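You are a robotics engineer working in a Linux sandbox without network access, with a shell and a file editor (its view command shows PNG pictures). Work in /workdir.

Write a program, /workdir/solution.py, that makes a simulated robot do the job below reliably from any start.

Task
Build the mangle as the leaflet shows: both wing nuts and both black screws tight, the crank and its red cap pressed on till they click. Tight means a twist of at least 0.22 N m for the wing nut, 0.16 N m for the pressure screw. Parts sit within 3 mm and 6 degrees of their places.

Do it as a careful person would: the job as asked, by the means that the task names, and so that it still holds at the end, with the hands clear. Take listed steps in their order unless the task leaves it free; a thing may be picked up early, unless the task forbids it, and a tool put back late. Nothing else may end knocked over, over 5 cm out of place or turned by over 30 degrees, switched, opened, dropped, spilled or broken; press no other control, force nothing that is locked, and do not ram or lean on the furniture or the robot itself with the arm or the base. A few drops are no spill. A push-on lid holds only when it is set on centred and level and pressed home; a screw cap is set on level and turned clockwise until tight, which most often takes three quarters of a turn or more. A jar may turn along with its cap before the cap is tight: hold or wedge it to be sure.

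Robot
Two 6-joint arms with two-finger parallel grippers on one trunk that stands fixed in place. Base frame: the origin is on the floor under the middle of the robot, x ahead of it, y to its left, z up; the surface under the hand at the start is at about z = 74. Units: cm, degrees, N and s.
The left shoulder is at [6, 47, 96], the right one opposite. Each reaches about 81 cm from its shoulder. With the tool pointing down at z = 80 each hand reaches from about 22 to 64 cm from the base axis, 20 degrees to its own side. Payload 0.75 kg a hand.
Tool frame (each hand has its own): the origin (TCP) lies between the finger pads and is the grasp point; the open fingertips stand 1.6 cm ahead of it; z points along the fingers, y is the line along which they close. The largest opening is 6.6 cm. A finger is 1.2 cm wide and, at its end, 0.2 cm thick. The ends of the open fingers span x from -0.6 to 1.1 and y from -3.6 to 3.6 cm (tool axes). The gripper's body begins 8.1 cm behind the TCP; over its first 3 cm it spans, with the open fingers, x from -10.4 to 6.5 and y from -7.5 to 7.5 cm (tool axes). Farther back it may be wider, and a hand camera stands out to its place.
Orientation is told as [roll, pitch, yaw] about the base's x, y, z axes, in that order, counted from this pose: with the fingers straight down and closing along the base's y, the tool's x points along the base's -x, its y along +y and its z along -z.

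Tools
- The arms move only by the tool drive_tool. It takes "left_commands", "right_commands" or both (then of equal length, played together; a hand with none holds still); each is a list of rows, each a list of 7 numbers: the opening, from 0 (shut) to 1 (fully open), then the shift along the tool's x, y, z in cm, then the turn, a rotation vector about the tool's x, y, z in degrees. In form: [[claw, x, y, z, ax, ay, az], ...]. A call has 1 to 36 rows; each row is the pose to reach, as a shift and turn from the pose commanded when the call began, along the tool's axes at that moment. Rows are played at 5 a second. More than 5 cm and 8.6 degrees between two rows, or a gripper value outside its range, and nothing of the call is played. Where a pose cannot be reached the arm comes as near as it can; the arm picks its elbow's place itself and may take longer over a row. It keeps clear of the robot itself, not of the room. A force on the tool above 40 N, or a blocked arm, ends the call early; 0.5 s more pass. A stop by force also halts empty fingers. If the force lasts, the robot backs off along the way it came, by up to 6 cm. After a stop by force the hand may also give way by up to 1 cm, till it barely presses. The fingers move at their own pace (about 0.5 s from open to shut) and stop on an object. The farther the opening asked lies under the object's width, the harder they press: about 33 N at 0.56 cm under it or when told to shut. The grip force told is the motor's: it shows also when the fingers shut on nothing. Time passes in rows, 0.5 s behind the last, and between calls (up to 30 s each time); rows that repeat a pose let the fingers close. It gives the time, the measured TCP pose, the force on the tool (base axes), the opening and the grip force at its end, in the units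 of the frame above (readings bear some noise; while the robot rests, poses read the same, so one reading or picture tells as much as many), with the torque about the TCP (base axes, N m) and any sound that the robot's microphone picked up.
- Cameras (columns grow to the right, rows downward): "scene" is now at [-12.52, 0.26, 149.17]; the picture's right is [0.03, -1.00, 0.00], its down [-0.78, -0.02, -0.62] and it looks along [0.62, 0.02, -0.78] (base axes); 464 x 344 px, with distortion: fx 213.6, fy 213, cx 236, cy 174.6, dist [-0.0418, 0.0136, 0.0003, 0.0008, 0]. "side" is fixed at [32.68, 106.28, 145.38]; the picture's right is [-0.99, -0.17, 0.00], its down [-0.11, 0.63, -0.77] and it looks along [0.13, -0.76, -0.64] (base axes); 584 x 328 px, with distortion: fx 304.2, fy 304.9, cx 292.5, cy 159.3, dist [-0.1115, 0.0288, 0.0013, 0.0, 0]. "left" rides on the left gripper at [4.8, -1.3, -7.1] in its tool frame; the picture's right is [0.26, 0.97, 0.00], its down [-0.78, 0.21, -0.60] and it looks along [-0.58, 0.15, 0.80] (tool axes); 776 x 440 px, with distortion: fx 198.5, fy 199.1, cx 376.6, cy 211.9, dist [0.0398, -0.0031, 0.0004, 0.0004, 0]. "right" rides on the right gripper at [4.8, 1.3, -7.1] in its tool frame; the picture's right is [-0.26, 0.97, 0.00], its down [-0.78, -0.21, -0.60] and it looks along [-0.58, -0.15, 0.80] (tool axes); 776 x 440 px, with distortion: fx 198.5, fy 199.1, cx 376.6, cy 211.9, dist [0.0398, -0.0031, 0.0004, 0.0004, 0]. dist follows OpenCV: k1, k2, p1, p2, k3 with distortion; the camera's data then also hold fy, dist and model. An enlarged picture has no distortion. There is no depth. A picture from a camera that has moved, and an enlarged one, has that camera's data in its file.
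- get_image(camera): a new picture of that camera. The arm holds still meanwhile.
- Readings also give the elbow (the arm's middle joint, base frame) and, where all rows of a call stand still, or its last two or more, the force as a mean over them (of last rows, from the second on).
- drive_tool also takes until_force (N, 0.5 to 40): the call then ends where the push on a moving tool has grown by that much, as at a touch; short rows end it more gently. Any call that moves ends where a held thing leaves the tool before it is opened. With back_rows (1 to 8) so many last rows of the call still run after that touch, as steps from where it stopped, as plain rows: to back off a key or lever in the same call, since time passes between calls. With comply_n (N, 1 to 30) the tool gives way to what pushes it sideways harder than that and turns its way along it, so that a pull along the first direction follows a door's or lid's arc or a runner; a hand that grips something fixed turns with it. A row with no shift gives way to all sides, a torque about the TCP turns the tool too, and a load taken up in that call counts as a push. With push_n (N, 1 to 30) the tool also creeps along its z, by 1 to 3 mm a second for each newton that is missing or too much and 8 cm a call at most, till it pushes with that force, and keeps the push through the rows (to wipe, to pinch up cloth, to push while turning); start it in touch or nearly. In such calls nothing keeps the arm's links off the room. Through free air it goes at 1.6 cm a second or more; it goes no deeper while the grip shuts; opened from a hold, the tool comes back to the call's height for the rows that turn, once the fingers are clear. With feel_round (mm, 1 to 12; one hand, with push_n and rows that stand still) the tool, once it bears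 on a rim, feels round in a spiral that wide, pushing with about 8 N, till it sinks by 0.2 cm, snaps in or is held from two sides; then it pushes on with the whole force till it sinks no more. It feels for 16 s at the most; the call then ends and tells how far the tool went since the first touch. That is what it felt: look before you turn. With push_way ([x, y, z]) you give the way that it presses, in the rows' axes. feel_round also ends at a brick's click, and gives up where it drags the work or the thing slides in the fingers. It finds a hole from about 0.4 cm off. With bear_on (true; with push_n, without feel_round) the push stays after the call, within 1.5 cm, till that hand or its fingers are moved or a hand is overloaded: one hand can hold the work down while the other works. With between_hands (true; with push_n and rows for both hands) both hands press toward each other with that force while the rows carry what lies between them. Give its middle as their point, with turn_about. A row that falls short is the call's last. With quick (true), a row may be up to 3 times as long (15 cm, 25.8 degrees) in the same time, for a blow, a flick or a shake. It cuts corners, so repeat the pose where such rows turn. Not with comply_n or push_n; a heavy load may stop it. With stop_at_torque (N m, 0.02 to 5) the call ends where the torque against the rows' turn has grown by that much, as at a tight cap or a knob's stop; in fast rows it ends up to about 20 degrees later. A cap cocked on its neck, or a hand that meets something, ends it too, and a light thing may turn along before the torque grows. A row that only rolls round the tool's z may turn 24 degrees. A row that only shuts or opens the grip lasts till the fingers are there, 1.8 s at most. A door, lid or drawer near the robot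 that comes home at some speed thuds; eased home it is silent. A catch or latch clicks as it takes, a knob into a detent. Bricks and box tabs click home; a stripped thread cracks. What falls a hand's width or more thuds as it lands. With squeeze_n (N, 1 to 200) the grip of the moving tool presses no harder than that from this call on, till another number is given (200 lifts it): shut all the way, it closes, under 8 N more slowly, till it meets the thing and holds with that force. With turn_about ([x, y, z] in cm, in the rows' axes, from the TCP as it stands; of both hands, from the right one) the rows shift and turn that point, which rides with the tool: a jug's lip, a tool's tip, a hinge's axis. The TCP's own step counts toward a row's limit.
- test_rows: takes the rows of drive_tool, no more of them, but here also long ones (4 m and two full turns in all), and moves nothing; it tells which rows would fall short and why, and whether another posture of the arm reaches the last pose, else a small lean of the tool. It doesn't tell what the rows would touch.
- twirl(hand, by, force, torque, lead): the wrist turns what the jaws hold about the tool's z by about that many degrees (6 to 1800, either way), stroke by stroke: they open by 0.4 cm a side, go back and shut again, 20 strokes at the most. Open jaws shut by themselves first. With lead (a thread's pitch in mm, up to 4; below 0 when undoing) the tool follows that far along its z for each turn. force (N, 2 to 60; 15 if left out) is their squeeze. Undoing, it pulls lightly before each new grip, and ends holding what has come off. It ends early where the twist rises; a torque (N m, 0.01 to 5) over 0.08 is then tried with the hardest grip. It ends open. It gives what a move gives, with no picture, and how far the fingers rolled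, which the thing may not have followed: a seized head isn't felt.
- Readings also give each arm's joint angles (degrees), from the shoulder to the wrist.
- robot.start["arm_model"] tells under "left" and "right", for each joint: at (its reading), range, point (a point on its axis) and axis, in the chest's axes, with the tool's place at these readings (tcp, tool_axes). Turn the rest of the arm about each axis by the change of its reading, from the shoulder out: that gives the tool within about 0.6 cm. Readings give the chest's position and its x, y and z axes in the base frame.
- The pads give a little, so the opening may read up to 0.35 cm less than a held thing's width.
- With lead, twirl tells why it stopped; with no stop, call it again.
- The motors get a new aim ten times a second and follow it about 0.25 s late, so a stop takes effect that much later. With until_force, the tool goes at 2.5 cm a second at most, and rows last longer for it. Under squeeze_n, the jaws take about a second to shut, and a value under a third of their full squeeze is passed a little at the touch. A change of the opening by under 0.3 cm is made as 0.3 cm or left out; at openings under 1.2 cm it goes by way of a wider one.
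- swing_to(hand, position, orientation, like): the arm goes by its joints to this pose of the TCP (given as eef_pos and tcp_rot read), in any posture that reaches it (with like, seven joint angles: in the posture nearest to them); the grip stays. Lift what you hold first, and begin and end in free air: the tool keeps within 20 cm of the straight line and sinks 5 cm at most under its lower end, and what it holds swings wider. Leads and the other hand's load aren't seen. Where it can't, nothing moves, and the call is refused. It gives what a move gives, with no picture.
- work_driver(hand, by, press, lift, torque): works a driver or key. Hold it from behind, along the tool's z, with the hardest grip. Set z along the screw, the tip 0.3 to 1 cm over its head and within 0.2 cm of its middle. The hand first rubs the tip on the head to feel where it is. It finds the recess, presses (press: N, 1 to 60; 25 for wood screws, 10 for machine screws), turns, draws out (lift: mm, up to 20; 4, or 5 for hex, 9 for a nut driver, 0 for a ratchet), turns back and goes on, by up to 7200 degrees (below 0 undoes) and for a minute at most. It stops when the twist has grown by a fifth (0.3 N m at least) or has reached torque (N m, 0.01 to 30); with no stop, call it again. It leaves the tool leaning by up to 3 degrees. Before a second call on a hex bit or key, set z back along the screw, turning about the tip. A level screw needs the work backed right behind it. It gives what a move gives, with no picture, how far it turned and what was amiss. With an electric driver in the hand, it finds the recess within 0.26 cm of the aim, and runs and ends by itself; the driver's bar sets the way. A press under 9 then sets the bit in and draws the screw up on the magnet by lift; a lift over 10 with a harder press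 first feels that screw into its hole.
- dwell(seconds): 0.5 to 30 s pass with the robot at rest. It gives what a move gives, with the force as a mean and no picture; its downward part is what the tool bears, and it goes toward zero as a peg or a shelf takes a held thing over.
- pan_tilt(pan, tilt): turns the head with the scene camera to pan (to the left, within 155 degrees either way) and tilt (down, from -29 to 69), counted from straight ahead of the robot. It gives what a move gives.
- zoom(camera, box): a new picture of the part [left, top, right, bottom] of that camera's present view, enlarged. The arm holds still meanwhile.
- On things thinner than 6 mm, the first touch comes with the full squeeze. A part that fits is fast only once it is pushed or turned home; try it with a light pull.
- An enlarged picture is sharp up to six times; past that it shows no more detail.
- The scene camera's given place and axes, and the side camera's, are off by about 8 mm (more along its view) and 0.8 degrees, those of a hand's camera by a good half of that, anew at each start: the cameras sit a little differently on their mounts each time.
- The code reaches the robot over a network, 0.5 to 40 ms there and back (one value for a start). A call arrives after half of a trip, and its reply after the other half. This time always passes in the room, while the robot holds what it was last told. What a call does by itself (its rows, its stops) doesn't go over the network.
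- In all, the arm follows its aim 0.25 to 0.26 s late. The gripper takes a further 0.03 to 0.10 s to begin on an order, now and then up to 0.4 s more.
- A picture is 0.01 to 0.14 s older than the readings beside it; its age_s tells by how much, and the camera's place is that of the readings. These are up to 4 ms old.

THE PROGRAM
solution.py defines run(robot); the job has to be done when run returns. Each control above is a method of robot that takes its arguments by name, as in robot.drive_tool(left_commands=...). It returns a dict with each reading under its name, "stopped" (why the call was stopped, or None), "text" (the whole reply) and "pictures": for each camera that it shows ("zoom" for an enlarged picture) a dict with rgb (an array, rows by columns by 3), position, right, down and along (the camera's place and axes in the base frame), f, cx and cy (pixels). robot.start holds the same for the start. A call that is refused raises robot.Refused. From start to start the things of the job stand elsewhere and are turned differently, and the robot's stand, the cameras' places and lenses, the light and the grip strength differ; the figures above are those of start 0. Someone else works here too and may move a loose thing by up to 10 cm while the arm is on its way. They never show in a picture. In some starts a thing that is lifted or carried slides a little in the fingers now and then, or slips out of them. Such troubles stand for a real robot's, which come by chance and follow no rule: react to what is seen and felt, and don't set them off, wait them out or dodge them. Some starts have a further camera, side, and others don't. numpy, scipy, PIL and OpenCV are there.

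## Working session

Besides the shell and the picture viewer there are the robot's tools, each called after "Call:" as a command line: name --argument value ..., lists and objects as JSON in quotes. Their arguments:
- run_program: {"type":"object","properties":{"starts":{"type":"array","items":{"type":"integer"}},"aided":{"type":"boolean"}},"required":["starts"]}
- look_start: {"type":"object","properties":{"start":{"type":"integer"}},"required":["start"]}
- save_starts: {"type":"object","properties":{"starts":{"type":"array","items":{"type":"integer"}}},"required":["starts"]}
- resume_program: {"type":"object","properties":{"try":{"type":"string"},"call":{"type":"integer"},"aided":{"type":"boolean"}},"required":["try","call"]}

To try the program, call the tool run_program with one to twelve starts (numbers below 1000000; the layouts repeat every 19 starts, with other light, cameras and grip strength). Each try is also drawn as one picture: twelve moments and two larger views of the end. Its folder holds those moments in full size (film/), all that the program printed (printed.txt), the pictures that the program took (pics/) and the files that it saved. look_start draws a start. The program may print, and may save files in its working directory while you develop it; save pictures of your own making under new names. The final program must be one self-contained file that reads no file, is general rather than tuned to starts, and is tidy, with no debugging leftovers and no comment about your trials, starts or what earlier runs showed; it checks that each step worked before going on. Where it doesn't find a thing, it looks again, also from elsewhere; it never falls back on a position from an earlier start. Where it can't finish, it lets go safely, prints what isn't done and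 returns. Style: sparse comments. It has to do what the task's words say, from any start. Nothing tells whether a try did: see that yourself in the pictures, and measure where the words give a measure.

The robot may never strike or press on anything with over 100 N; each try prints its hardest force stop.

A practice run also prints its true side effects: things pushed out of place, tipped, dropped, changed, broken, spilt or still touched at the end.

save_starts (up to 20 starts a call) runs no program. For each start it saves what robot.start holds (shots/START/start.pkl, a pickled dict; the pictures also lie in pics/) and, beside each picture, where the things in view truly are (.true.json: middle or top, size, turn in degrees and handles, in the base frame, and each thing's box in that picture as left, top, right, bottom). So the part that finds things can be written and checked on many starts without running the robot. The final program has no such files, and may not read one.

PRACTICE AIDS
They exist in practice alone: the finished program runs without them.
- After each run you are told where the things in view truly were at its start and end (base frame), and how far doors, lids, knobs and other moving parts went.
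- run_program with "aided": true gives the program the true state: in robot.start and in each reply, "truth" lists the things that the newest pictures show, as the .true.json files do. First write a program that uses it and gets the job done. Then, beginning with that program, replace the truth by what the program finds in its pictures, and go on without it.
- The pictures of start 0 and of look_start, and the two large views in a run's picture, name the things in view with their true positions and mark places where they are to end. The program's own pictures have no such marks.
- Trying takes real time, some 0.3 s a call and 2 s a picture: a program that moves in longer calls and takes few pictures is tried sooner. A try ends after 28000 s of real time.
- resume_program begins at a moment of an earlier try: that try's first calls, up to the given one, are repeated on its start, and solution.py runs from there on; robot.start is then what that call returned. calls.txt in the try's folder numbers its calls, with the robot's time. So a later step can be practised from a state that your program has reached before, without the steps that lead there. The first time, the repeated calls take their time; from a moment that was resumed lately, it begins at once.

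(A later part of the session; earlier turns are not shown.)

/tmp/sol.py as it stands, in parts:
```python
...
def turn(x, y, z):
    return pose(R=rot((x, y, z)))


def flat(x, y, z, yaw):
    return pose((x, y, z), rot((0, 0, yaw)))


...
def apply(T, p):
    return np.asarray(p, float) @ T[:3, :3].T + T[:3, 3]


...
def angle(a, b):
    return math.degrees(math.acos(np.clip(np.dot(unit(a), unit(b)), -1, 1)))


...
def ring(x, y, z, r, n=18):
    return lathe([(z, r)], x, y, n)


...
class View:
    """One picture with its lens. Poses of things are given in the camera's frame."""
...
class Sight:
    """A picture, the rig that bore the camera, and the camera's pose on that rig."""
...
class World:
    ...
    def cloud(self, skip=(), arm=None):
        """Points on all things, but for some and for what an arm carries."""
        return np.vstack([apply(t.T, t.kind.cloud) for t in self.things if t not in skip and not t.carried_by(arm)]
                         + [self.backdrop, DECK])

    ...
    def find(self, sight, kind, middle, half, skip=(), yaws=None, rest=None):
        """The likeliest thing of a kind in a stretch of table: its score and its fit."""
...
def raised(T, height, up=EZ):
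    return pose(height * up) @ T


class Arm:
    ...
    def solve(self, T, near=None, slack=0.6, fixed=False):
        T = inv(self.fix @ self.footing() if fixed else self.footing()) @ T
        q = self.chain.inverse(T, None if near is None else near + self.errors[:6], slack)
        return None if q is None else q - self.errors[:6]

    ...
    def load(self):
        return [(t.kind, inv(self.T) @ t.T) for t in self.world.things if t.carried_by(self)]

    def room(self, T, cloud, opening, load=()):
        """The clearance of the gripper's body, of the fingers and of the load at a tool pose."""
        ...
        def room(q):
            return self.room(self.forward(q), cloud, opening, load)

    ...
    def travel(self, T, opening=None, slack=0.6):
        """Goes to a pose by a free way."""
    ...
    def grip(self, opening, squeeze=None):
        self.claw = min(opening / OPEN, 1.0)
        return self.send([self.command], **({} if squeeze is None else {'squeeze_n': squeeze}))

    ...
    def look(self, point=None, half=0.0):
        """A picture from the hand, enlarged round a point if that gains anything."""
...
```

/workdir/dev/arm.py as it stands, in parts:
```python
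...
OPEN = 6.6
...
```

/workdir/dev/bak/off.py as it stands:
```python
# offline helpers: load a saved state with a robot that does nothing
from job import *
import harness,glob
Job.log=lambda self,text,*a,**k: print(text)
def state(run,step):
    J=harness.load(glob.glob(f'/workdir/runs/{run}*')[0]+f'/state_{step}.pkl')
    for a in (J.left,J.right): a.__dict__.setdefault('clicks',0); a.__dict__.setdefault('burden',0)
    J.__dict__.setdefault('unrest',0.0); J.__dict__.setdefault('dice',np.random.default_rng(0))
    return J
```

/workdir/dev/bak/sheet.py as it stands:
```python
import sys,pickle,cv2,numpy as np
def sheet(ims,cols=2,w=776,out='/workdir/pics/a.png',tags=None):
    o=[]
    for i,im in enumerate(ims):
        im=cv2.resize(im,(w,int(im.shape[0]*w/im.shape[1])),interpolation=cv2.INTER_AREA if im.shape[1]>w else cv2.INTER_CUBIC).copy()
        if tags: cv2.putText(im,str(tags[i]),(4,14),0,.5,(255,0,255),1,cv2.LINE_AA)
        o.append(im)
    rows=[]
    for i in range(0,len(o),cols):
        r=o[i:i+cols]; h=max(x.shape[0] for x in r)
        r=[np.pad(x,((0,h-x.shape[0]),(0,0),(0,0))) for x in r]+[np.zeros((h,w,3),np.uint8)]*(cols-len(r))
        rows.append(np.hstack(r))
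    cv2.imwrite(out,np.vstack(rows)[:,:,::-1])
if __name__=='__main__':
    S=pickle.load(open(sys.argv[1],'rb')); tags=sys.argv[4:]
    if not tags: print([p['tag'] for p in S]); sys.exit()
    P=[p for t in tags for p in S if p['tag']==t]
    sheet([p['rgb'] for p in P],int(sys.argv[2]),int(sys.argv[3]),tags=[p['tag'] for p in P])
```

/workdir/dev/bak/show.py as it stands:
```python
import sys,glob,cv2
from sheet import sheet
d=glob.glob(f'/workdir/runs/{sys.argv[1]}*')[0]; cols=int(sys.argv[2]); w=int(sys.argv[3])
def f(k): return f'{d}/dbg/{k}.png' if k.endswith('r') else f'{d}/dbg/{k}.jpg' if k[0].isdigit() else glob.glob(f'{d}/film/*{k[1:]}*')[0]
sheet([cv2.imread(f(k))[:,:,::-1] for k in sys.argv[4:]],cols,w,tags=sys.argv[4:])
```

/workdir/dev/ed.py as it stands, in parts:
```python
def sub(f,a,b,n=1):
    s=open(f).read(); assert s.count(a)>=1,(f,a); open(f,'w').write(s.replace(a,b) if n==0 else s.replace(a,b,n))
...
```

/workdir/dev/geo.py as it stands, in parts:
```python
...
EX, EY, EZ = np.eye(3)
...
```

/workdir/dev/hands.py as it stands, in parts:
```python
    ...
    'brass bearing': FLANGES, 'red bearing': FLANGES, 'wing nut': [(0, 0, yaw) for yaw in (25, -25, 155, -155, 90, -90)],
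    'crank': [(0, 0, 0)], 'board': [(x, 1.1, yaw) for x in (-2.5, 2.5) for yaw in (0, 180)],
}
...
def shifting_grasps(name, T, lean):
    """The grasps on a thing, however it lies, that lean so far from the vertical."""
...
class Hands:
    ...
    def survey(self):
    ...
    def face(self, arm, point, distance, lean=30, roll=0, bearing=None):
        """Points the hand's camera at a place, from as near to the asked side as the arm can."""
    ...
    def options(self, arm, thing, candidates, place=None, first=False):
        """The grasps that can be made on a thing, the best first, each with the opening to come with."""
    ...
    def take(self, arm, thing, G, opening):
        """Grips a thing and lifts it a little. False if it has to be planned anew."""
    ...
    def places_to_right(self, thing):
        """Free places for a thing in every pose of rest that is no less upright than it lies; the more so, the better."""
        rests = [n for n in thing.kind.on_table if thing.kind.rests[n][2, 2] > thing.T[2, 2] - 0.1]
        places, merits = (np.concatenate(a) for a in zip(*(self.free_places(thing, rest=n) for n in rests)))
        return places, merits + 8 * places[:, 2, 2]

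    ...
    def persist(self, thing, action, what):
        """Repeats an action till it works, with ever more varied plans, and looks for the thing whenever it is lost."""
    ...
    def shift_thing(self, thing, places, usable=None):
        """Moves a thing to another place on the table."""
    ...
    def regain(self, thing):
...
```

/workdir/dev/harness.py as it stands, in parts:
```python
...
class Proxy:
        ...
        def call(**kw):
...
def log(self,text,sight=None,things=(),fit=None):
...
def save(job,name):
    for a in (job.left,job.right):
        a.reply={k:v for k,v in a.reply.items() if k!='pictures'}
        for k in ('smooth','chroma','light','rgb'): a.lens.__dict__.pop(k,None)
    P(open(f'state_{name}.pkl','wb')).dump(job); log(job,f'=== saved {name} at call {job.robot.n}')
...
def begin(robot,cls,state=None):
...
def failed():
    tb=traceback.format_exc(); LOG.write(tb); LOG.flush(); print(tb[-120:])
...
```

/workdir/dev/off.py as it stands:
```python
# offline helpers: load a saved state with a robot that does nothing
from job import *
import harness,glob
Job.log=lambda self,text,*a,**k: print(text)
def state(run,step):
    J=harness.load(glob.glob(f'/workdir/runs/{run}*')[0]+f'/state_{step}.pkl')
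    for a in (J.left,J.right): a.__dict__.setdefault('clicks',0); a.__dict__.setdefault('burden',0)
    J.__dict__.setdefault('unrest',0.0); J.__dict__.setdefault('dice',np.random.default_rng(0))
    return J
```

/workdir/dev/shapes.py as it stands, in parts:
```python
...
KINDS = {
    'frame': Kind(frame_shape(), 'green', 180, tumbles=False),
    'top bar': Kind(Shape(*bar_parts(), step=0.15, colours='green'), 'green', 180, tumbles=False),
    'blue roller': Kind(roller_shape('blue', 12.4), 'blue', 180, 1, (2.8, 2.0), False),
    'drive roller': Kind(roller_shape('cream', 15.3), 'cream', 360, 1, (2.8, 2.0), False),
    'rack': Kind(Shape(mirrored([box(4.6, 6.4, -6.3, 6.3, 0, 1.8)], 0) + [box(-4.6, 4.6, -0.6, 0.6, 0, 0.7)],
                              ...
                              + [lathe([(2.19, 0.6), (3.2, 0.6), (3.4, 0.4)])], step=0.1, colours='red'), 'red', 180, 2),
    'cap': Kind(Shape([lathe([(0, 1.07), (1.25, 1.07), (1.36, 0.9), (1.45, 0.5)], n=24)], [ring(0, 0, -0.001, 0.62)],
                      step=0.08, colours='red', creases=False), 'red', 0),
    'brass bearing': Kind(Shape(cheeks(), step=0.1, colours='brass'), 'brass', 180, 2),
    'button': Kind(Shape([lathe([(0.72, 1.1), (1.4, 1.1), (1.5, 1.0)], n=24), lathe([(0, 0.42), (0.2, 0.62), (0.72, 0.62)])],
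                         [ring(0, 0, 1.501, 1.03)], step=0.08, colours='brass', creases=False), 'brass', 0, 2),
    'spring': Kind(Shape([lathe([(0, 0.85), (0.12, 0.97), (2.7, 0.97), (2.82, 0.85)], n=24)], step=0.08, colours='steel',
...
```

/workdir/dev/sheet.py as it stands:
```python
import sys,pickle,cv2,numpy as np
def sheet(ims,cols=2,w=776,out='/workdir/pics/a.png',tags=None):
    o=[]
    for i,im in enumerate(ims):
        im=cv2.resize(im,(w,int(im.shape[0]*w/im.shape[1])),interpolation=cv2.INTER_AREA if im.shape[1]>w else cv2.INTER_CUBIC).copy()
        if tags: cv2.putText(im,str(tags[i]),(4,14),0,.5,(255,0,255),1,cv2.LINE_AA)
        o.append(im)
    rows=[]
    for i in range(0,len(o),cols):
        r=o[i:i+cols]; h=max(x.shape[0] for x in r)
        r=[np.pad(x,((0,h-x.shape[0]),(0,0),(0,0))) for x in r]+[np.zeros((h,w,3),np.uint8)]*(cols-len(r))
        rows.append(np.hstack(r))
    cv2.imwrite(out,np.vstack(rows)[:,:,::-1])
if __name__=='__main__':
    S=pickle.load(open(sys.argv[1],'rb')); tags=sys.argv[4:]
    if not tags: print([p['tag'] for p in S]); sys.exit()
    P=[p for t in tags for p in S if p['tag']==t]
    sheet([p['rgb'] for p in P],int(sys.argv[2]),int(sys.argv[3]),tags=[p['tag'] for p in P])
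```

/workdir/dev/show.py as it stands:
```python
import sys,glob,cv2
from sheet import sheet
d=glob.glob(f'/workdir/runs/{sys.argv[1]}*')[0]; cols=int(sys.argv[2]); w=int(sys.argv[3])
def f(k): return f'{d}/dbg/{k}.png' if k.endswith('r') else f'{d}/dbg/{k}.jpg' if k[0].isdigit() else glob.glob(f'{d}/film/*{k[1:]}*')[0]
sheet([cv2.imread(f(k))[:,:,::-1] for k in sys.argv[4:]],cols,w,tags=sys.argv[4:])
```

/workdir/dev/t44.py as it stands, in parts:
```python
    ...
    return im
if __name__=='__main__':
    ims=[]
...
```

```bash
cd /workdir/dev; cat ed.py; python - <<'E'
from ed import *
sub('shapes.py',"""[ring(0, 0, -0.001, 0.62)],
                      step=0.08, colours='red', creases=False)""","""
                      [ring(0, 0, -0.001, r)[::-1] for r in (0.62, 1.07)], step=0.08, colours='red', creases=False)""")
sub('shapes.py',"(1.45, 0.5)], n=24)], \n","(1.45, 0.5)], n=24)],\n")
sub('shapes.py',"""[ring(0, 0, 1.501, 1.03)], step=0.08, colours='brass', creases=False), 'brass', 0, 2),""",
"""[ring(0, 0, 1.501, 1.03)] + [ring(0, 0, z, r)[::-1] for z, r in ((-0.001, 0.42), (0.719, 0.64), (0.719, 1.1))],
                         step=0.08, colours='brass', creases=False), 'brass', 0, 2),""")
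E
cat > rests.py <<'E'
# rests.py RUN ids... : the score of every rest for the thing in a logged picture
from off import *
import sys
np.set_printoptions(precision=2,suppress=True,linewidth=200)
class Rig:
    fix=np.eye(4); doubt=np.diag([.1,.1,.1,.3,.3,.3])**2
    def forward(s,q): return q
    def rates(s,q): return np.eye(6)
def sight_of(run,n):
    d=glob.glob(f'/workdir/runs/{run}*')[0]; D=harness.load(f'{d}/dbg/{n}.pkl')
    rgb=cv2.imread(f'{d}/dbg/{n}r.png')[:,:,::-1]; v=D['view']
    view=View(dict(rgb=rgb,f=v['f'][0],fy=v['f'][1],cx=v['c'][0]+.5,cy=v['c'][1]+.5,dist=v['dist'],position=v['told'][:3,3],right=v['told'][:3,0],down=v['told'][:3,1],along=v['told'][:3,2]))
    view.tint,view.level=v['tint'],v['level']
    s=Sight(view,Rig(),D['camera'],np.eye(4),D['items'][0][2])
    return s,D
def table(run,n):
    s,D=sight_of(run,n); name=D['names'][0]; kind=KINDS[name]
    W=World(); W.top=np.array([(1,0,-200.)]); T=D['camera']@D['items'][0][1]; out=[]
    for rest in kind.rests:
        score,fit=W.find(s,kind,apply(T,kind.shape.middle),1.5,rest=rest)
        out.append((rest[2,:3],score,fit))
    return name,out,D
if __name__=='__main__':
  for n in sys.argv[2:]:
    name,out,D=table(sys.argv[1],n); print(n,D['text'][:60])
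    for up,score,fit in out:
        if fit: print('   ',up,f'{score:.2f} fill {fit.fill:.2f} edges {fit.score:.2f} n {fit.count} value {fit.fill*(fit.score-.2)*fit.count*(1+.1*(up[2]>.99)):.1f}')
E
python rests.py 069_start16 131 132 133 135 142 144
```

```text
def sub(f,a,b,n=1):
    s=open(f).read(); assert s.count(a)>=1,(f,a); open(f,'w').write(s.replace(a,b) if n==0 else s.replace(a,b,n))
def cut(f,a,b,new):
    s=open(f).read(); i=s.index(a); j=s.index(b,i+1) if b else len(s); open(f,'w').write(s[:i]+new+s[j:])
131 spot button 0.76 edges 0.67
    [0. 0. 1.] 0.76 fill 0.86 edges 0.68 n 200 value 90.3
    [-0.  0. -1.] 0.68 fill 0.91 edges 0.51 n 305 value 86.0
    [-0.73  0.    0.68] 0.58 fill 0.86 edges 0.38 n 214 value 34.1
    [-1.  0.  0.] 0.58 fill 0.87 edges 0.39 n 214 value 35.7
132 search button 0.73 [71.1  14.69 74.  ] [-0.  0.  1.]
    [0. 0. 1.] 0.73 fill 0.79 edges 0.68 n 209 value 86.5
    [-0.  0. -1.] 0.73 fill 0.83 edges 0.64 n 301 value 110.0
    [-0.73  0.    0.68] 0.56 fill 0.80 edges 0.39 n 226 value 34.6
    [-1.  0.  0.] 0.70 fill 0.81 edges 0.61 n 214 value 71.1
133 spot button 0.59 edges 0.45
    [0. 0. 1.] 0.61 fill 0.76 edges 0.49 n 228 value 55.6
    [-0.  0. -1.] 0.72 fill 0.86 edges 0.60 n 272 value 93.4
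    [-0.73  0.    0.68] 0.44 fill 0.79 edges 0.25 n 229 value 8.9
    [-1.  0.  0.] 0.46 fill 0.79 edges 0.27 n 245 value 14.1
135 spot button 0.64 edges 0.53
    [0. 0. 1.] 0.67 fill 0.76 edges 0.58 n 202 value 64.7
    [-0.  0. -1.] 0.71 fill 0.83 edges 0.61 n 309 value 105.7
    [-0.73  0.    0.68] 0.53 fill 0.88 edges 0.31 n 226 value 22.8
    [-1.  0.  0.] 0.48 fill 0.87 edges 0.27 n 271 value 16.0
142 spot button 0.74 edges 0.65
    [0. 0. 1.] 0.74 fill 0.84 edges 0.65 n 202 value 84.3
    [-0.  0. -1.] 0.63 fill 0.92 edges 0.43 n 308 value 63.8
    [-0.73  0.    0.68] 0.57 fill 0.90 edges 0.37 n 214 value 32.0
    [-1.  0.  0.] 0.55 fill 0.89 edges 0.34 n 269 value 34.7
144 spot button 0.72 edges 0.64
    [0. 0. 1.] 0.73 fill 0.81 edges 0.65 n 202 value 80.8
    [-0.  0. -1.] 0.58 fill 0.87 edges 0.39 n 312 value 51.1
    [-0.73  0.    0.68] 0.54 fill 0.90 edges 0.33 n 227 value 26.0
    [-1.  0.  0.] 0.56 fill 0.88 edges 0.35 n 271 value 36.5
```

```bash
cd /workdir/dev; python - <<'E'
from ed import *
sub('hands.py',"""    'crank': [(0, 0, 0)], 'board'""","""    'screw': [(0, 0, yaw) for yaw in range(30, 360, 60)],
    'crank': [(0, 0, 0)], 'board'""")
E
cat > droptest.py <<'E'
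# experiment: drop small parts, recover and right them
from job import *
import harness
NAMES={'button':'spring button','cap':'cap','spring':'spring','crank':'crank','wing nut':'wing nut','brass bearing':'bearing','red bearing':'bearing','screw':'screw'}
def true(J,thing,tag):
    items=[]
    for a in (J.left,J.right):
        if a.reply.get('time',0)>=max(b.reply.get('time',0) for b in (J.left,J.right)): items=a.reply.get('truth',[])
    if not items: items=J.robot.dwell(seconds=0.5).get('truth',[])
    mid=apply(thing.T,thing.shape.middle)
    x=min(items,key=lambda x:np.linalg.norm(np.array(x['centre'])-mid),default=None)
    J.log(f'TRUE {tag} {thing.name} est {mid} tilt {angle(thing.T[:3,2],EZ):.0f} | '+(f"{x['name']} {x['centre']} tilt {x['tilt']}" if x else 'none'))
def drop(J,thing,rng):
    state={}
    def action():
        every=[(v+rng.normal(),arm,G,o) for arm in (J.left,J.right) for lean in (0,24,45,-24) for v,G,o in J.options(arm,thing,shifting_grasps(thing.name,thing.T,lean))[:3]]
        _,arm,G,o=max(every,key=lambda e:e[0]); state['arm']=arm
        return J.take(arm,thing,G,o)
    J.persist(thing,action,'take'); arm=state['arm']
    for _ in range(30):
        T=raised(arm.T,rng.uniform(0,6))@turn(rng.uniform(-25,25),rng.uniform(-70,70),0)
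        if arm.solve(T,slack=1) is not None and arm.room(T,J.world.cloud(arm=arm),6).min()>1.5: break
    else: T=arm.T
    with suppress(Bump,Barred,Lost): arm.travel(T)
    arm.grip(arm.opening+1.5); J.robot.dwell(seconds=1.5)
    J.log(f'DROP {thing.name} from {arm.T[:3,3]}')
def main(robot,names,seed=0):
    J=harness.begin(robot,Job); J.survey(); J.save('survey')
    rng=np.random.default_rng(seed+int(abs(robot.start['left_eef_pos'][0])*1000))
    for n,name in enumerate(names):
        things=J.world.all(name); thing=things[names[:n].count(name)%len(things)]
        try:
            drop(J,thing,rng); J.regain(thing); true(J,thing,'found'); J.save(f'd{n}')
            for _ in range(5):
                if thing.T[2,2]>0.99: break
                J.shift_thing(thing,lambda:J.places_to_right(thing))
                J.face(J.busy,thing.T[:3,3],20,15); J.busy.look(); J.busy.grip(OPEN); true(J,thing,'shifted')
        except Exception:
            harness.failed()
            for a in (J.left,J.right):
                with suppress(Exception): a.grip(OPEN)
            for t in J.world.things:
                if isinstance(t.host,Arm): t.lay(flat(*t.T[:2,3],74,0))
E
cat > ../solution.py <<'E'
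import sys; sys.path.insert(0,'/workdir/dev')
import harness,droptest
@harness.guard
def run(robot): droptest.main(robot,['button','brass bearing','red bearing','wing nut','cap','button','brass bearing','red bearing','wing nut','spring','crank','cap'])
E
python -c "import droptest"
```

```text
(no output)
```

Call:
run_program --starts '[1,2]' --aided true

```text
start 1: the program ran to its end; ended at 848 s after 659 calls; force stops 0; side effects: none; picture: runs/070_start1/film.png
truly, at the start (base frame, cm): mangle frame middle [51.3, 21.1, 83.8], turned -93.0 degrees; drip pan middle [65.6, -12.3, 75.0], turned -124.0 degrees; drive roller middle [45.9, 40.3, 76.8], turned -84.0 degrees; pressure roller middle [43.6, 47.7, 76.8], turned -84.0 degrees; top bar middle [34.0, 16.7, 75.3], turned -85.0 degrees; brass bearing middle [33.5, 1.3, 75.1], turned -85.0 degrees; sliding bearing middle [40.9, -0.4, 75.7], turned -86.0 degrees; coil spring middle [51.8, -9.8, 75.4], turned -121.0 degrees; spring button middle [35.8, -12.4, 74.7], turned -83.0 degrees; feed board middle [50.3, 57.5, 74.5], turned 0.0 degrees; brass bearing middle [29.9, -7.1, 75.1], turned -91.0 degrees; sliding bearing middle [40.0, -4.5, 75.7], turned -90.0 degrees; coil spring middle [36.3, -18.1, 75.4], turned -85.0 degrees; spring button middle [34.9, -5.6, 74.7], turned -84.0 degrees; feed board middle [45.7, 69.2, 74.5], turned -20.0 degrees; wing nut middle [47.4, 1.4, 75.0], turned -27.0 degrees
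truly, at the end (base frame, cm): mangle frame middle [51.3, 21.1, 83.8], turned -93.0 degrees; drip pan middle [65.6, -12.3, 75.0], turned -124.0 degrees; drive roller middle [45.9, 40.3, 76.8], turned -84.0 degrees; pressure roller middle [43.6, 47.7, 76.8], turned -84.0 degrees; top bar middle [34.0, 16.7, 75.3], turned -85.0 degrees; brass bearing middle [30.2, 2.5, 75.1], turned -90.0 degrees; sliding bearing middle [39.8, 2.9, 75.7], turned -124.0 degrees; coil spring middle [30.9, -2.3, 75.4], turned 144.0 degrees; spring button middle [32.8, 33.2, 74.9], turned -6.0 degrees; feed board middle [50.3, 57.5, 74.5], turned 0.0 degrees; brass bearing middle [29.8, -7.0, 75.1], turned -89.0 degrees; sliding bearing middle [32.4, 57.6, 75.7], turned -31.0 degrees; coil spring middle [36.3, -18.1, 75.4], turned -85.0 degrees; spring button middle [29.4, 12.2, 74.7], turned -130.0 degrees; feed board middle [45.7, 69.2, 74.5], turned -20.0 degrees; wing nut middle [46.9, -0.2, 74.8], turned 23.0 degrees
ambda e:e[0]); state['arm']=arm
              ~~~^^^^^^^^^^^^^^^^^^^^^^^^^
ValueError: max() iterable argument is empty

 line 392, in plan_shift
    raise Trouble(f'no way to move the {thing.name}')
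world.Trouble: no way to move the button

ine 392, in plan_shift
    raise Trouble(f'no way to move the {thing.name}')
world.Trouble: no way to move the wing nut

, line 392, in plan_shift
    raise Trouble(f'no way to move the {thing.name}')
world.Trouble: no way to move the crank

real 713

start 2: the program ran to its end; ended at 489 s after 322 calls; force stops 0; side effects: none; picture: runs/070_start2/film.png
truly, at the start (base frame, cm): mangle frame middle [54.2, 19.7, 83.8], turned -95.0 degrees; drip pan middle [58.3, -17.4, 75.0], turned -108.0 degrees; drive roller middle [51.4, 39.5, 76.8], turned -87.0 degrees; pressure roller middle [49.5, 47.0, 76.8], turned -87.0 degrees; top bar middle [34.8, 21.9, 75.3], turned -94.0 degrees; brass bearing middle [33.0, 2.3, 75.1], turned -70.0 degrees; sliding bearing middle [40.5, 4.4, 75.7], turned -73.0 degrees; coil spring middle [46.2, -8.6, 75.4], turned -117.0 degrees; spring button middle [35.5, -10.3, 74.7], turned -107.0 degrees; feed board middle [50.1, 56.7, 74.5], turned 3.0 degrees; brass bearing middle [33.7, -4.3, 75.1], turned -116.0 degrees; sliding bearing middle [40.4, -3.9, 75.7], turned -87.0 degrees; coil spring middle [29.9, -16.8, 75.4], turned -74.0 degrees; spring button middle [30.9, -11.5, 74.7], turned -112.0 degrees; feed board middle [54.0, 67.3, 74.5], turned -12.0 degrees; wing nut middle [48.6, 2.3, 75.0], turned -22.0 degrees
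truly, at the end (base frame, cm): mangle frame middle [54.2, 19.7, 83.8], turned -95.0 degrees; drip pan middle [58.3, -17.4, 75.0], turned -108.0 degrees; drive roller middle [51.4, 39.5, 76.8], turned -87.0 degrees; pressure roller middle [49.5, 47.0, 76.8], turned -87.0 degrees; top bar middle [34.8, 21.9, 75.3], turned -94.0 degrees; brass bearing middle [31.8, 4.1, 75.1], turned 88.0 degrees; sliding bearing middle [42.0, 7.9, 75.9], turned -157.0 degrees; coil spring middle [44.3, -9.0, 75.0], turned 14.0 degrees; spring button middle [38.0, -8.8, 74.7], turned -104.0 degrees; feed board middle [50.1, 56.7, 74.5], turned 3.0 degrees; brass bearing middle [33.0, -1.9, 75.1], turned -112.0 degrees; sliding bearing middle [42.4, -5.3, 75.6], turned 6.0 degrees; coil spring middle [28.7, -21.5, 75.0], turned -158.0 degrees; spring button middle [41.1, 20.6, 74.7], turned -131.0 degrees; feed board middle [54.0, 67.3, 74.5], turned -12.0 degrees; wing nut middle [50.3, 6.4, 74.8], turned 10.0 degrees
 392, in plan_shift
    raise Trouble(f'no way to move the {thing.name}')
world.Trouble: no way to move the red bearing

workdir/dev/hands.py", line 537, in regain
    raise Trouble(f'lost the {thing.name}')
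world.Trouble: lost the wing nut

ambda e:e[0]); state['arm']=arm
              ~~~^^^^^^^^^^^^^^^^^^^^^^^^^
ValueError: max() iterable argument is empty

 392, in plan_shift
    raise Trouble(f'no way to move the {thing.name}')
world.Trouble: no way to move the red bearing

, line 392, in plan_shift
    raise Trouble(f'no way to move the {thing.name}')
world.Trouble: no way to move the crank

ambda e:e[0]); state['arm']=arm
              ~~~^^^^^^^^^^^^^^^^^^^^^^^^^
ValueError: max() iterable argument is empty

real 419
```

```bash
cd /workdir/dev; cat > dl <<'E'
#!/bin/bash
# dl RUNPREFIX : the drop test's log in short
for d in /workdir/runs/$1*; do echo "== $d"; grep -E "DROP|TRUE|search|shift|Trouble:|Error|left the|note|back off|saved d" $d/log.txt | sed -E 's/ +/ /g; s/^\[([0-9]+) [0-9]+s\]/\1/; s/\[ /[/g; s/ \]/]/g; s/-0\. /0 /g; s/=== saved (d[0-9]+) at call.*/=\1/; s/ from \[.*//' | grep -v "search.*\]$" | cut -c1-150; done
E
chmod +x dl; ./dl 070
```

```text
== /workdir/runs/070_start1
44 DROP button
49 search button 0.70 [34.02 -14.96 75.5] [0 0. -1.] <9>
49 TRUE found button est [34.02 -14.96 74.75] tilt 180 | spring button [34.0, -14.3, 74.7] tilt 180
49 =d0
49 shift button by right to [30. -3.] 120 lean 180
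67 TRUE shifted button est [29.62 -2.94 74.75] tilt 180 | spring button [29.7, -2.2, 74.7] tilt 180
67 shift button by left to [32. 33.] 180 lean 180
 [80] drive_tool stopped=stopped in row 15 (left hand): the held thing left the tool; the commanded pose is now the measured one heard=thud
85 search button 0.39 [32.28 33.95 75.5] [0 0 -1.] <13>
85 shift button by left to [32. 33.] -150 lean 180
103 TRUE shifted button est [32.67 32.95 74.75] tilt 180 | spring button [32.6, 32.8, 74.9] tilt 48
103 shift button by left to [32. 33.] -150 lean 180
120 TRUE shifted button est [32.68 32.91 74.75] tilt 180 | spring button [32.9, 33.1, 74.9] tilt 48
120 shift button by left to [32. 33.] -150 lean 180
137 TRUE shifted button est [32.58 32.91 74.75] tilt 180 | spring button [32.6, 33.4, 74.9] tilt 48
137 shift button by left to [32. 33.] -150 lean 180
156 TRUE shifted button est [32.72 32.81 74.75] tilt 180 | spring button [32.8, 33.2, 74.9] tilt 48
166 DROP brass bearing
170 search brass bearing 0.61 [29.88 -7.27 74.] [0. 0 1.] <23>
170 TRUE found brass bearing est [29.88 -7.27 75.1] tilt 0 | brass bearing [29.9, -6.9, 75.1] tilt 0
170 =d1
184 DROP red bearing
188 search red bearing 0.73 [37.88 -7.06 75.18] [-1. 0 0.] <25>
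188 search perch [37.88 -7.06 75.18] [-1. 0 0.] <26>
188 TRUE found red bearing est [38.46 -5.46 75.18] tilt 90 | sliding bearing [38.4, -4.8, 75.2] tilt 90
188 =d2
188 shift red bearing by left to [34. 56.] 180 lean 66
 [197] drive_tool stopped=stopped in row 29 (left hand): the held thing left the tool; the commanded pose is now the measured one heard=thud
202 search red bearing 0.43 [39.78 54.19 76.88] [-1. 0 -0.] <28>
202 search perch [39.78 54.19 76.88] [-1. 0 -0.] <29>
202 shift red bearing by left to [32. 57.] -30 lean 45
220 TRUE shifted red bearing est [32.75 57.14 75.7] tilt 0 | sliding bearing [32.4, 57.6, 75.7] tilt 0
ValueError: max() iterable argument is empty
235 DROP cap
239 search cap 0.81 [50.38 -1.7 75.45] [0 0. -1.] <33>
239 TRUE found cap est [50.38 -1.7 74.73] tilt 180 | wing nut [47.4, 1.4, 75.0] tilt 0
239 =d4
239 shift cap by right to [37. -12.] 180 lean 156
258 TRUE shifted cap est [36.95 -12.02 74.73] tilt 180 | coil spring [36.3, -18.1, 75.4] tilt 0
258 shift cap by right to [37. -12.] 180 lean 180
276 TRUE shifted cap est [37.16 -11.79 74.73] tilt 180 | coil spring [36.3, -18.1, 75.4] tilt 0
276 shift cap by right to [37. -12.] 180 lean 180
295 TRUE shifted cap est [37. -11.84 74.73] tilt 180 | coil spring [36.3, -18.1, 75.4] tilt 0
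295 shift cap by right to [37. -12.] 180 lean 180
314 TRUE shifted cap est [37.17 -11.9 74.73] tilt 180 | coil spring [36.3, -18.1, 75.4] tilt 0
314 shift cap by right to [37. -12.] 180 lean 180
334 TRUE shifted cap est [37.04 -11.89 74.73] tilt 180 | coil spring [36.3, -18.1, 75.4] tilt 0
347 DROP button
351 search button 0.73 [41. -4.11 75.5] [0 0 -1.] <45>
351 TRUE found button est [41. -4.11 74.75] tilt 180 | spring button [40.9, -3.5, 74.7] tilt 180
351 =d5
351 shift button by right to [31. -3.] 150 lean 180
367 TRUE shifted button est [31.03 -2.89 74.75] tilt 180 | spring button [31.1, -2.2, 74.7] tilt 180
367 shift button by left to [30. 12.] 120 lean 180
384 TRUE shifted button est [29.42 11.96 74.75] tilt 180 | spring button [29.4, 12.2, 74.7] tilt 180
 J.shift_thing(thing,lambda:J.places_to_right(thing))
 File "/workdir/dev/hands.py", line 488, in shift_thing
 arm, G, opening, place = self.plan_shift(thing, *places(), usable)
 File "/workdir/dev/hands.py", line 392, in plan_shift
world.Trouble: no way to move the button
399 DROP brass bearing
403 search brass bearing 0.63 [30.25 1.9 74.] [0. 0 1.] <51>
403 TRUE found brass bearing est [30.25 1.9 75.1] tilt 0 | brass bearing [30.2, 2.5, 75.1] tilt 0
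403 =d6
417 DROP red bearing
421 search red bearing 0.78 [39.85 2.35 74.] [0. 0 1.] <53>
421 search perch [39.85 2.35 74.] [0. 0 1.] <54>
421 TRUE found red bearing est [39.85 2.35 75.7] tilt 0 | sliding bearing [39.8, 2.9, 75.7] tilt 0
421 =d7
432 DROP wing nut
436 search wing nut 0.66 [46.55 0.1 74.8] [-0.34 -0.94 -0.] <56>
436 TRUE found wing nut est [46.96 -0.78 74.8] tilt 90 | wing nut [46.9, -0.2, 74.8] tilt 90
436 =d8
 J.shift_thing(thing,lambda:J.places_to_right(thing))
 File "/workdir/dev/hands.py", line 488, in shift_thing
 arm, G, opening, place = self.plan_shift(thing, *places(), usable)
 File "/workdir/dev/hands.py", line 392, in plan_shift
world.Trouble: no way to move the wing nut
450 DROP spring
454 search spring 0.50 [53.36 -9.86 74.97] [-1. 0 0.] <58>
454 TRUE found spring est [51.96 -10.09 74.97] tilt 90 | coil spring [51.9, -9.4, 75.0] tilt 90
454 =d9
454 shift spring by right to [36. -2.] -90 lean 90
472 TRUE shifted spring est [35.53 -2.95 74.97] tilt 90 | coil spring [35.5, -2.5, 75.0] tilt 90
472 shift spring by right to [31. -3.] 90 lean 45
474 shift spring by right to [36. -2.] -90 lean 90
490 TRUE shifted spring est [35.53 -2.79 74.97] tilt 90 | coil spring [35.5, -2.1, 75.0] tilt 90
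490 shift spring by right to [31. -3.] 90 lean 45
498 shift spring by right to [31. -3.] 90 lean 45
516 TRUE shifted spring est [30.97 -3.04 75.41] tilt 0 | coil spring [30.9, -2.3, 75.4] tilt 0
527 DROP crank
549 search crank 0.68 [74.67 -33.89 75.2] [-0.04 -1. -0.] <68>
549 TRUE found crank est [70.58 -34.17 75.12] tilt 90 | drip pan [65.6, -12.3, 75.0] tilt 0
549 =d10
 J.shift_thing(thing,lambda:J.places_to_right(thing))
 File "/workdir/dev/hands.py", line 488, in shift_thing
 arm, G, opening, place = self.plan_shift(thing, *places(), usable)
 File "/workdir/dev/hands.py", line 392, in plan_shift
world.Trouble: no way to move the crank
563 DROP cap
567 search cap 0.83 [42.1 -2.14 75.45] [0 0 -1.] <70>
567 TRUE found cap est [42.1 -2.14 74.73] tilt 180 | wing nut [46.9, -0.2, 74.8] tilt 90
567 =d11
567 shift cap by right to [40. -4.] 120 lean 180
583 TRUE shifted cap est [40.08 -4.5 74.73] tilt 180 | sliding bearing [39.8, 2.9, 75.7] tilt 0
583 shift cap by right to [40. -4.] 120 lean 180
601 TRUE shifted cap est [40. -4.56 74.73] tilt 180 | sliding bearing [39.8, 2.9, 75.7] tilt 0
601 shift cap by right to [40. -4.] 120 lean 180
619 TRUE shifted cap est [40.13 -4.45 74.73] tilt 180 | sliding bearing [39.8, 2.9, 75.7] tilt 0
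619 shift cap by right to [40. -4.] 120 lean 180
638 TRUE shifted cap est [39.89 -4.64 74.73] tilt 180 | sliding bearing [39.8, 2.9, 75.7] tilt 0
638 shift cap by right to [40. -4.] 120 lean 180
659 TRUE shifted cap est [39.93 -4.67 74.73] tilt 180 | sliding bearing [39.8, 2.9, 75.7] tilt 0
== /workdir/runs/070_start2
40 DROP button
44 search button 0.74 [38.74 -8.35 74.] [0 0 1.] <9>
44 TRUE found button est [38.74 -8.35 74.75] tilt 0 | spring button [38.0, -8.8, 74.7] tilt 0
44 =d0
56 DROP brass bearing
60 search brass bearing 0.76 [33.6 -1.27 74.] [0. 0. 1.] <11>
60 search perch [33.6 -1.27 74.] [0. 0. 1.] <12>
60 TRUE found brass bearing est [33.6 -1.27 75.1] tilt 0 | brass bearing [33.0, -1.7, 75.1] tilt 0
60 =d1
70 DROP red bearing
74 search red bearing 0.48 [38.21 -2.14 75.9] [0. -1. -0.] <14>
74 search perch [37.87 -2.2 75.81] [0. -0.95 0.32] <15>
74 TRUE found red bearing est [36.34 -2.69 76.35] tilt 72 | sliding bearing [35.7, -3.0, 76.3] tilt 72
74 =d2
 J.shift_thing(thing,lambda:J.places_to_right(thing))
 File "/workdir/dev/hands.py", line 488, in shift_thing
 arm, G, opening, place = self.plan_shift(thing, *places(), usable)
 File "/workdir/dev/hands.py", line 392, in plan_shift
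world.Trouble: no way to move the red bearing
86 DROP wing nut
90 search wing nut 0.00 [50.48 5.93 74.61] [-0.66 -0.38 0.65] <17>
93 search wing nut 0.34 [51.58 6.04 74.8] [-0.34 -0.94 0.] <18>
111 search wing nut 0.00 [50.99 6.2 74.61] [-0.66 -0.38 0.65] <19>
114 search wing nut 0.00 [51.31 6.75 74.] [0 0 1.] <20>
117 search wing nut 0.36 [51.14 5.84 74.8] [-0.34 -0.94 -0.] <21>
world.Trouble: lost the wing nut
ValueError: max() iterable argument is empty
134 DROP button
138 search button 0.50 [31.45 -17.94 75.5] [0. 0 -1.] <23>
138 search perch [31.45 -17.94 75.5] [0. 0 -1.] <24>
138 TRUE found button est [31.45 -17.94 74.75] tilt 180 | spring button [30.6, -18.2, 74.7] tilt 180
138 =d5
138 shift button by right to [30. -4.] 180 lean 180
158 TRUE shifted button est [29.72 -4.26 74.75] tilt 180 | spring button [29.0, -4.5, 74.7] tilt 180
158 shift button by left to [42. 21.] -150 lean 180
177 TRUE shifted button est [41.88 20.79 74.75] tilt 180 | spring button [41.5, 20.4, 74.7] tilt 180
177 shift button by left to [42. 21.] 180 lean 180
194 TRUE shifted button est [41.75 20.88 74.75] tilt 180 | spring button [41.4, 20.5, 74.7] tilt 180
194 shift button by left to [42. 21.] 150 lean 180
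210 TRUE shifted button est [41.65 20.96 74.75] tilt 180 | spring button [41.3, 20.6, 74.7] tilt 180
210 shift button by left to [42. 21.] 120 lean 180
226 TRUE shifted button est [41.51 20.94 74.75] tilt 180 | spring button [41.1, 20.6, 74.7] tilt 180
237 DROP brass bearing
241 search brass bearing 0.63 [30.6 0.96 75.18] [-1. 0. 0.] <36>
241 search perch [30.6 0.96 75.18] [-1. 0. 0.] <37>
241 TRUE found brass bearing est [31.13 1.92 75.18] tilt 90 | brass bearing [30.5, 1.9, 75.2] tilt 90
241 =d6
241 shift brass bearing by left to [32. 4.] -90 lean 45
257 TRUE shifted brass bearing est [32.52 4.39 75.1] tilt 0 | brass bearing [31.8, 4.1, 75.1] tilt 0
267 DROP red bearing
271 search red bearing 0.79 [41.93 9.82 75.9] [0. -1. 0.] <41>
271 TRUE found red bearing est [42.61 8.26 75.9] tilt 90 | sliding bearing [42.0, 7.9, 75.9] tilt 90
271 =d7
 J.shift_thing(thing,lambda:J.places_to_right(thing))
 File "/workdir/dev/hands.py", line 488, in shift_thing
 arm, G, opening, place = self.plan_shift(thing, *places(), usable)
 File "/workdir/dev/hands.py", line 392, in plan_shift
world.Trouble: no way to move the red bearing
285 DROP wing nut
289 search wing nut 0.48 [58.75 -4.38 74.] [0. 0 1.] <43>
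289 TRUE found wing nut est [58.75 -4.38 74.97] tilt 0 | drip pan [58.3, -17.4, 75.0] tilt 0
289 =d8
299 DROP spring
303 search spring 0.38 [44.66 -8.95 74.] [0 0. 1.] <45>
303 TRUE found spring est [44.66 -8.95 75.41] tilt 0 | coil spring [44.3, -9.0, 75.0] tilt 90
303 =d9
314 DROP crank
318 search crank 0.76 [35.79 -18.49 75.2] [-0.04 -1. -0.] <47>
318 search perch [35.79 -18.49 75.2] [-0.04 -1. -0.] <48>
318 TRUE found crank est [39.9 -18.42 75.12] tilt 90 | spring button [38.0, -8.8, 74.7] tilt 0
318 =d10
 J.shift_thing(thing,lambda:J.places_to_right(thing))
 File "/workdir/dev/hands.py", line 488, in shift_thing
 arm, G, opening, place = self.plan_shift(thing, *places(), usable)
 File "/workdir/dev/hands.py", line 392, in plan_shift
world.Trouble: no way to move the crank
ValueError: max() iterable argument is empty
```

```bash
cd /workdir/dev; python show.py 070_start1 4 400 13r 13 16r 16; cp ../pics/a.png ../pics/b.png; python show.py 070_start2 4 400 17r 17 18r 18 21r 21 45r 45; python -c "
import cv2,numpy as np
cv2.imwrite('/workdir/pics/a.png',np.vstack([cv2.imread('/workdir/pics/b.png'),cv2.imread('/workdir/pics/a.png')]))"; python rests.py 070_start1 13 16;  python rests.py 070_start2 17 18 21 45
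```

```text
13 search button 0.39 [32.28 33.95 75.5 ] [-0. -0. -1.]
    [0. 0. 1.] 0.36 fill 0.21 edges 0.63 n 47 value 4.6
    [-0.  0. -1.] 0.39 fill 0.21 edges 0.72 n 49 value 5.3
    [-0.73  0.    0.68] 0.39 fill 0.22 edges 0.71 n 36 value 4.0
    [-1.  0.  0.] 0.42 fill 0.23 edges 0.75 n 24 value 3.1
16 spot button 0.52 edges 0.30
    [0. 0. 1.] 0.66 fill 0.84 edges 0.52 n 202 value 59.3
    [-0.  0. -1.] 0.54 fill 0.91 edges 0.32 n 312 value 35.3
    [-0.73  0.    0.68] 0.59 fill 0.91 edges 0.38 n 224 value 37.2
    [-1.  0.  0.] 0.52 fill 0.90 edges 0.31 n 269 value 25.7
17 search wing nut 0.00 [50.48  5.93 74.61] [-0.66 -0.38  0.65]
    [0. 0. 1.] 0.24 fill 0.34 edges 0.17 n 290 value -3.7
    [-0.34 -0.94  0.  ] 0.27 fill 0.37 edges 0.20 n 207 value 0.3
    [-0. -1.  0.] 0.23 fill 0.30 edges 0.18 n 218 value -1.4
    [-0.34  0.94  0.  ] 0.25 fill 0.36 edges 0.18 n 279 value -2.5
    [-0.   -0.78 -0.63] 0.28 fill 0.38 edges 0.21 n 186 value 0.6
    [-0.66  0.38  0.65] 0.27 fill 0.40 edges 0.18 n 194 value -1.9
    [-0.66 -0.38  0.65] 0.28 fill 0.38 edges 0.20 n 287 value -0.1
    [-0.  0. -1.] 0.25 fill 0.31 edges 0.21 n 216 value 0.5
18 search wing nut 0.34 [51.58  6.04 74.8 ] [-0.34 -0.94  0.  ]
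    [0. 0. 1.] 0.29 fill 0.47 edges 0.18 n 307 value -2.6
    [-0.34 -0.94  0.  ] 0.41 fill 0.45 edges 0.37 n 248 value 19.0
    [-0. -1.  0.] 0.27 fill 0.41 edges 0.18 n 204 value -1.5
    [-0.34  0.94  0.  ] 0.27 fill 0.42 edges 0.17 n 216 value -2.4
    [-0.   -0.78 -0.63] 0.28 fill 0.48 edges 0.16 n 257 value -4.5
    [-0.66  0.38  0.65] 0.30 fill 0.55 edges 0.17 n 296 value -5.3
    [-0.66 -0.38  0.65] 0.31 fill 0.54 edges 0.18 n 272 value -2.7
    [-0.  0. -1.] 0.26 fill 0.49 edges 0.14 n 250 value -7.0
21 search wing nut 0.36 [51.14  5.84 74.8 ] [-0.34 -0.94 -0.  ]
    [0. 0. 1.] 0.24 fill 0.33 edges 0.17 n 310 value -3.5
    [-0.34 -0.94  0.  ] 0.36 fill 0.35 edges 0.38 n 243 value 15.0
    [-0. -1.  0.] 0.24 fill 0.31 edges 0.18 n 213 value -1.4
    [-0.34  0.94  0.  ] 0.25 fill 0.34 edges 0.18 n 210 value -1.1
    [-0.   -0.78 -0.63] 0.24 fill 0.37 edges 0.16 n 259 value -3.8
    [-0.66  0.38  0.65] 0.25 fill 0.44 edges 0.14 n 291 value -7.3
    [-0.66 -0.38  0.65] 0.28 fill 0.41 edges 0.19 n 276 value -0.8
    [-0.  0. -1.] 0.22 fill 0.35 edges 0.14 n 248 value -5.3
45 search spring 0.38 [44.66 -8.95 74.  ] [-0.  0.  1.]
    [0. 0. 1.] 0.38 fill 0.47 edges 0.31 n 136 value 7.5
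    [-1.  0.  0.] 0.34 fill 0.54 edges 0.22 n 132 value 1.2
```

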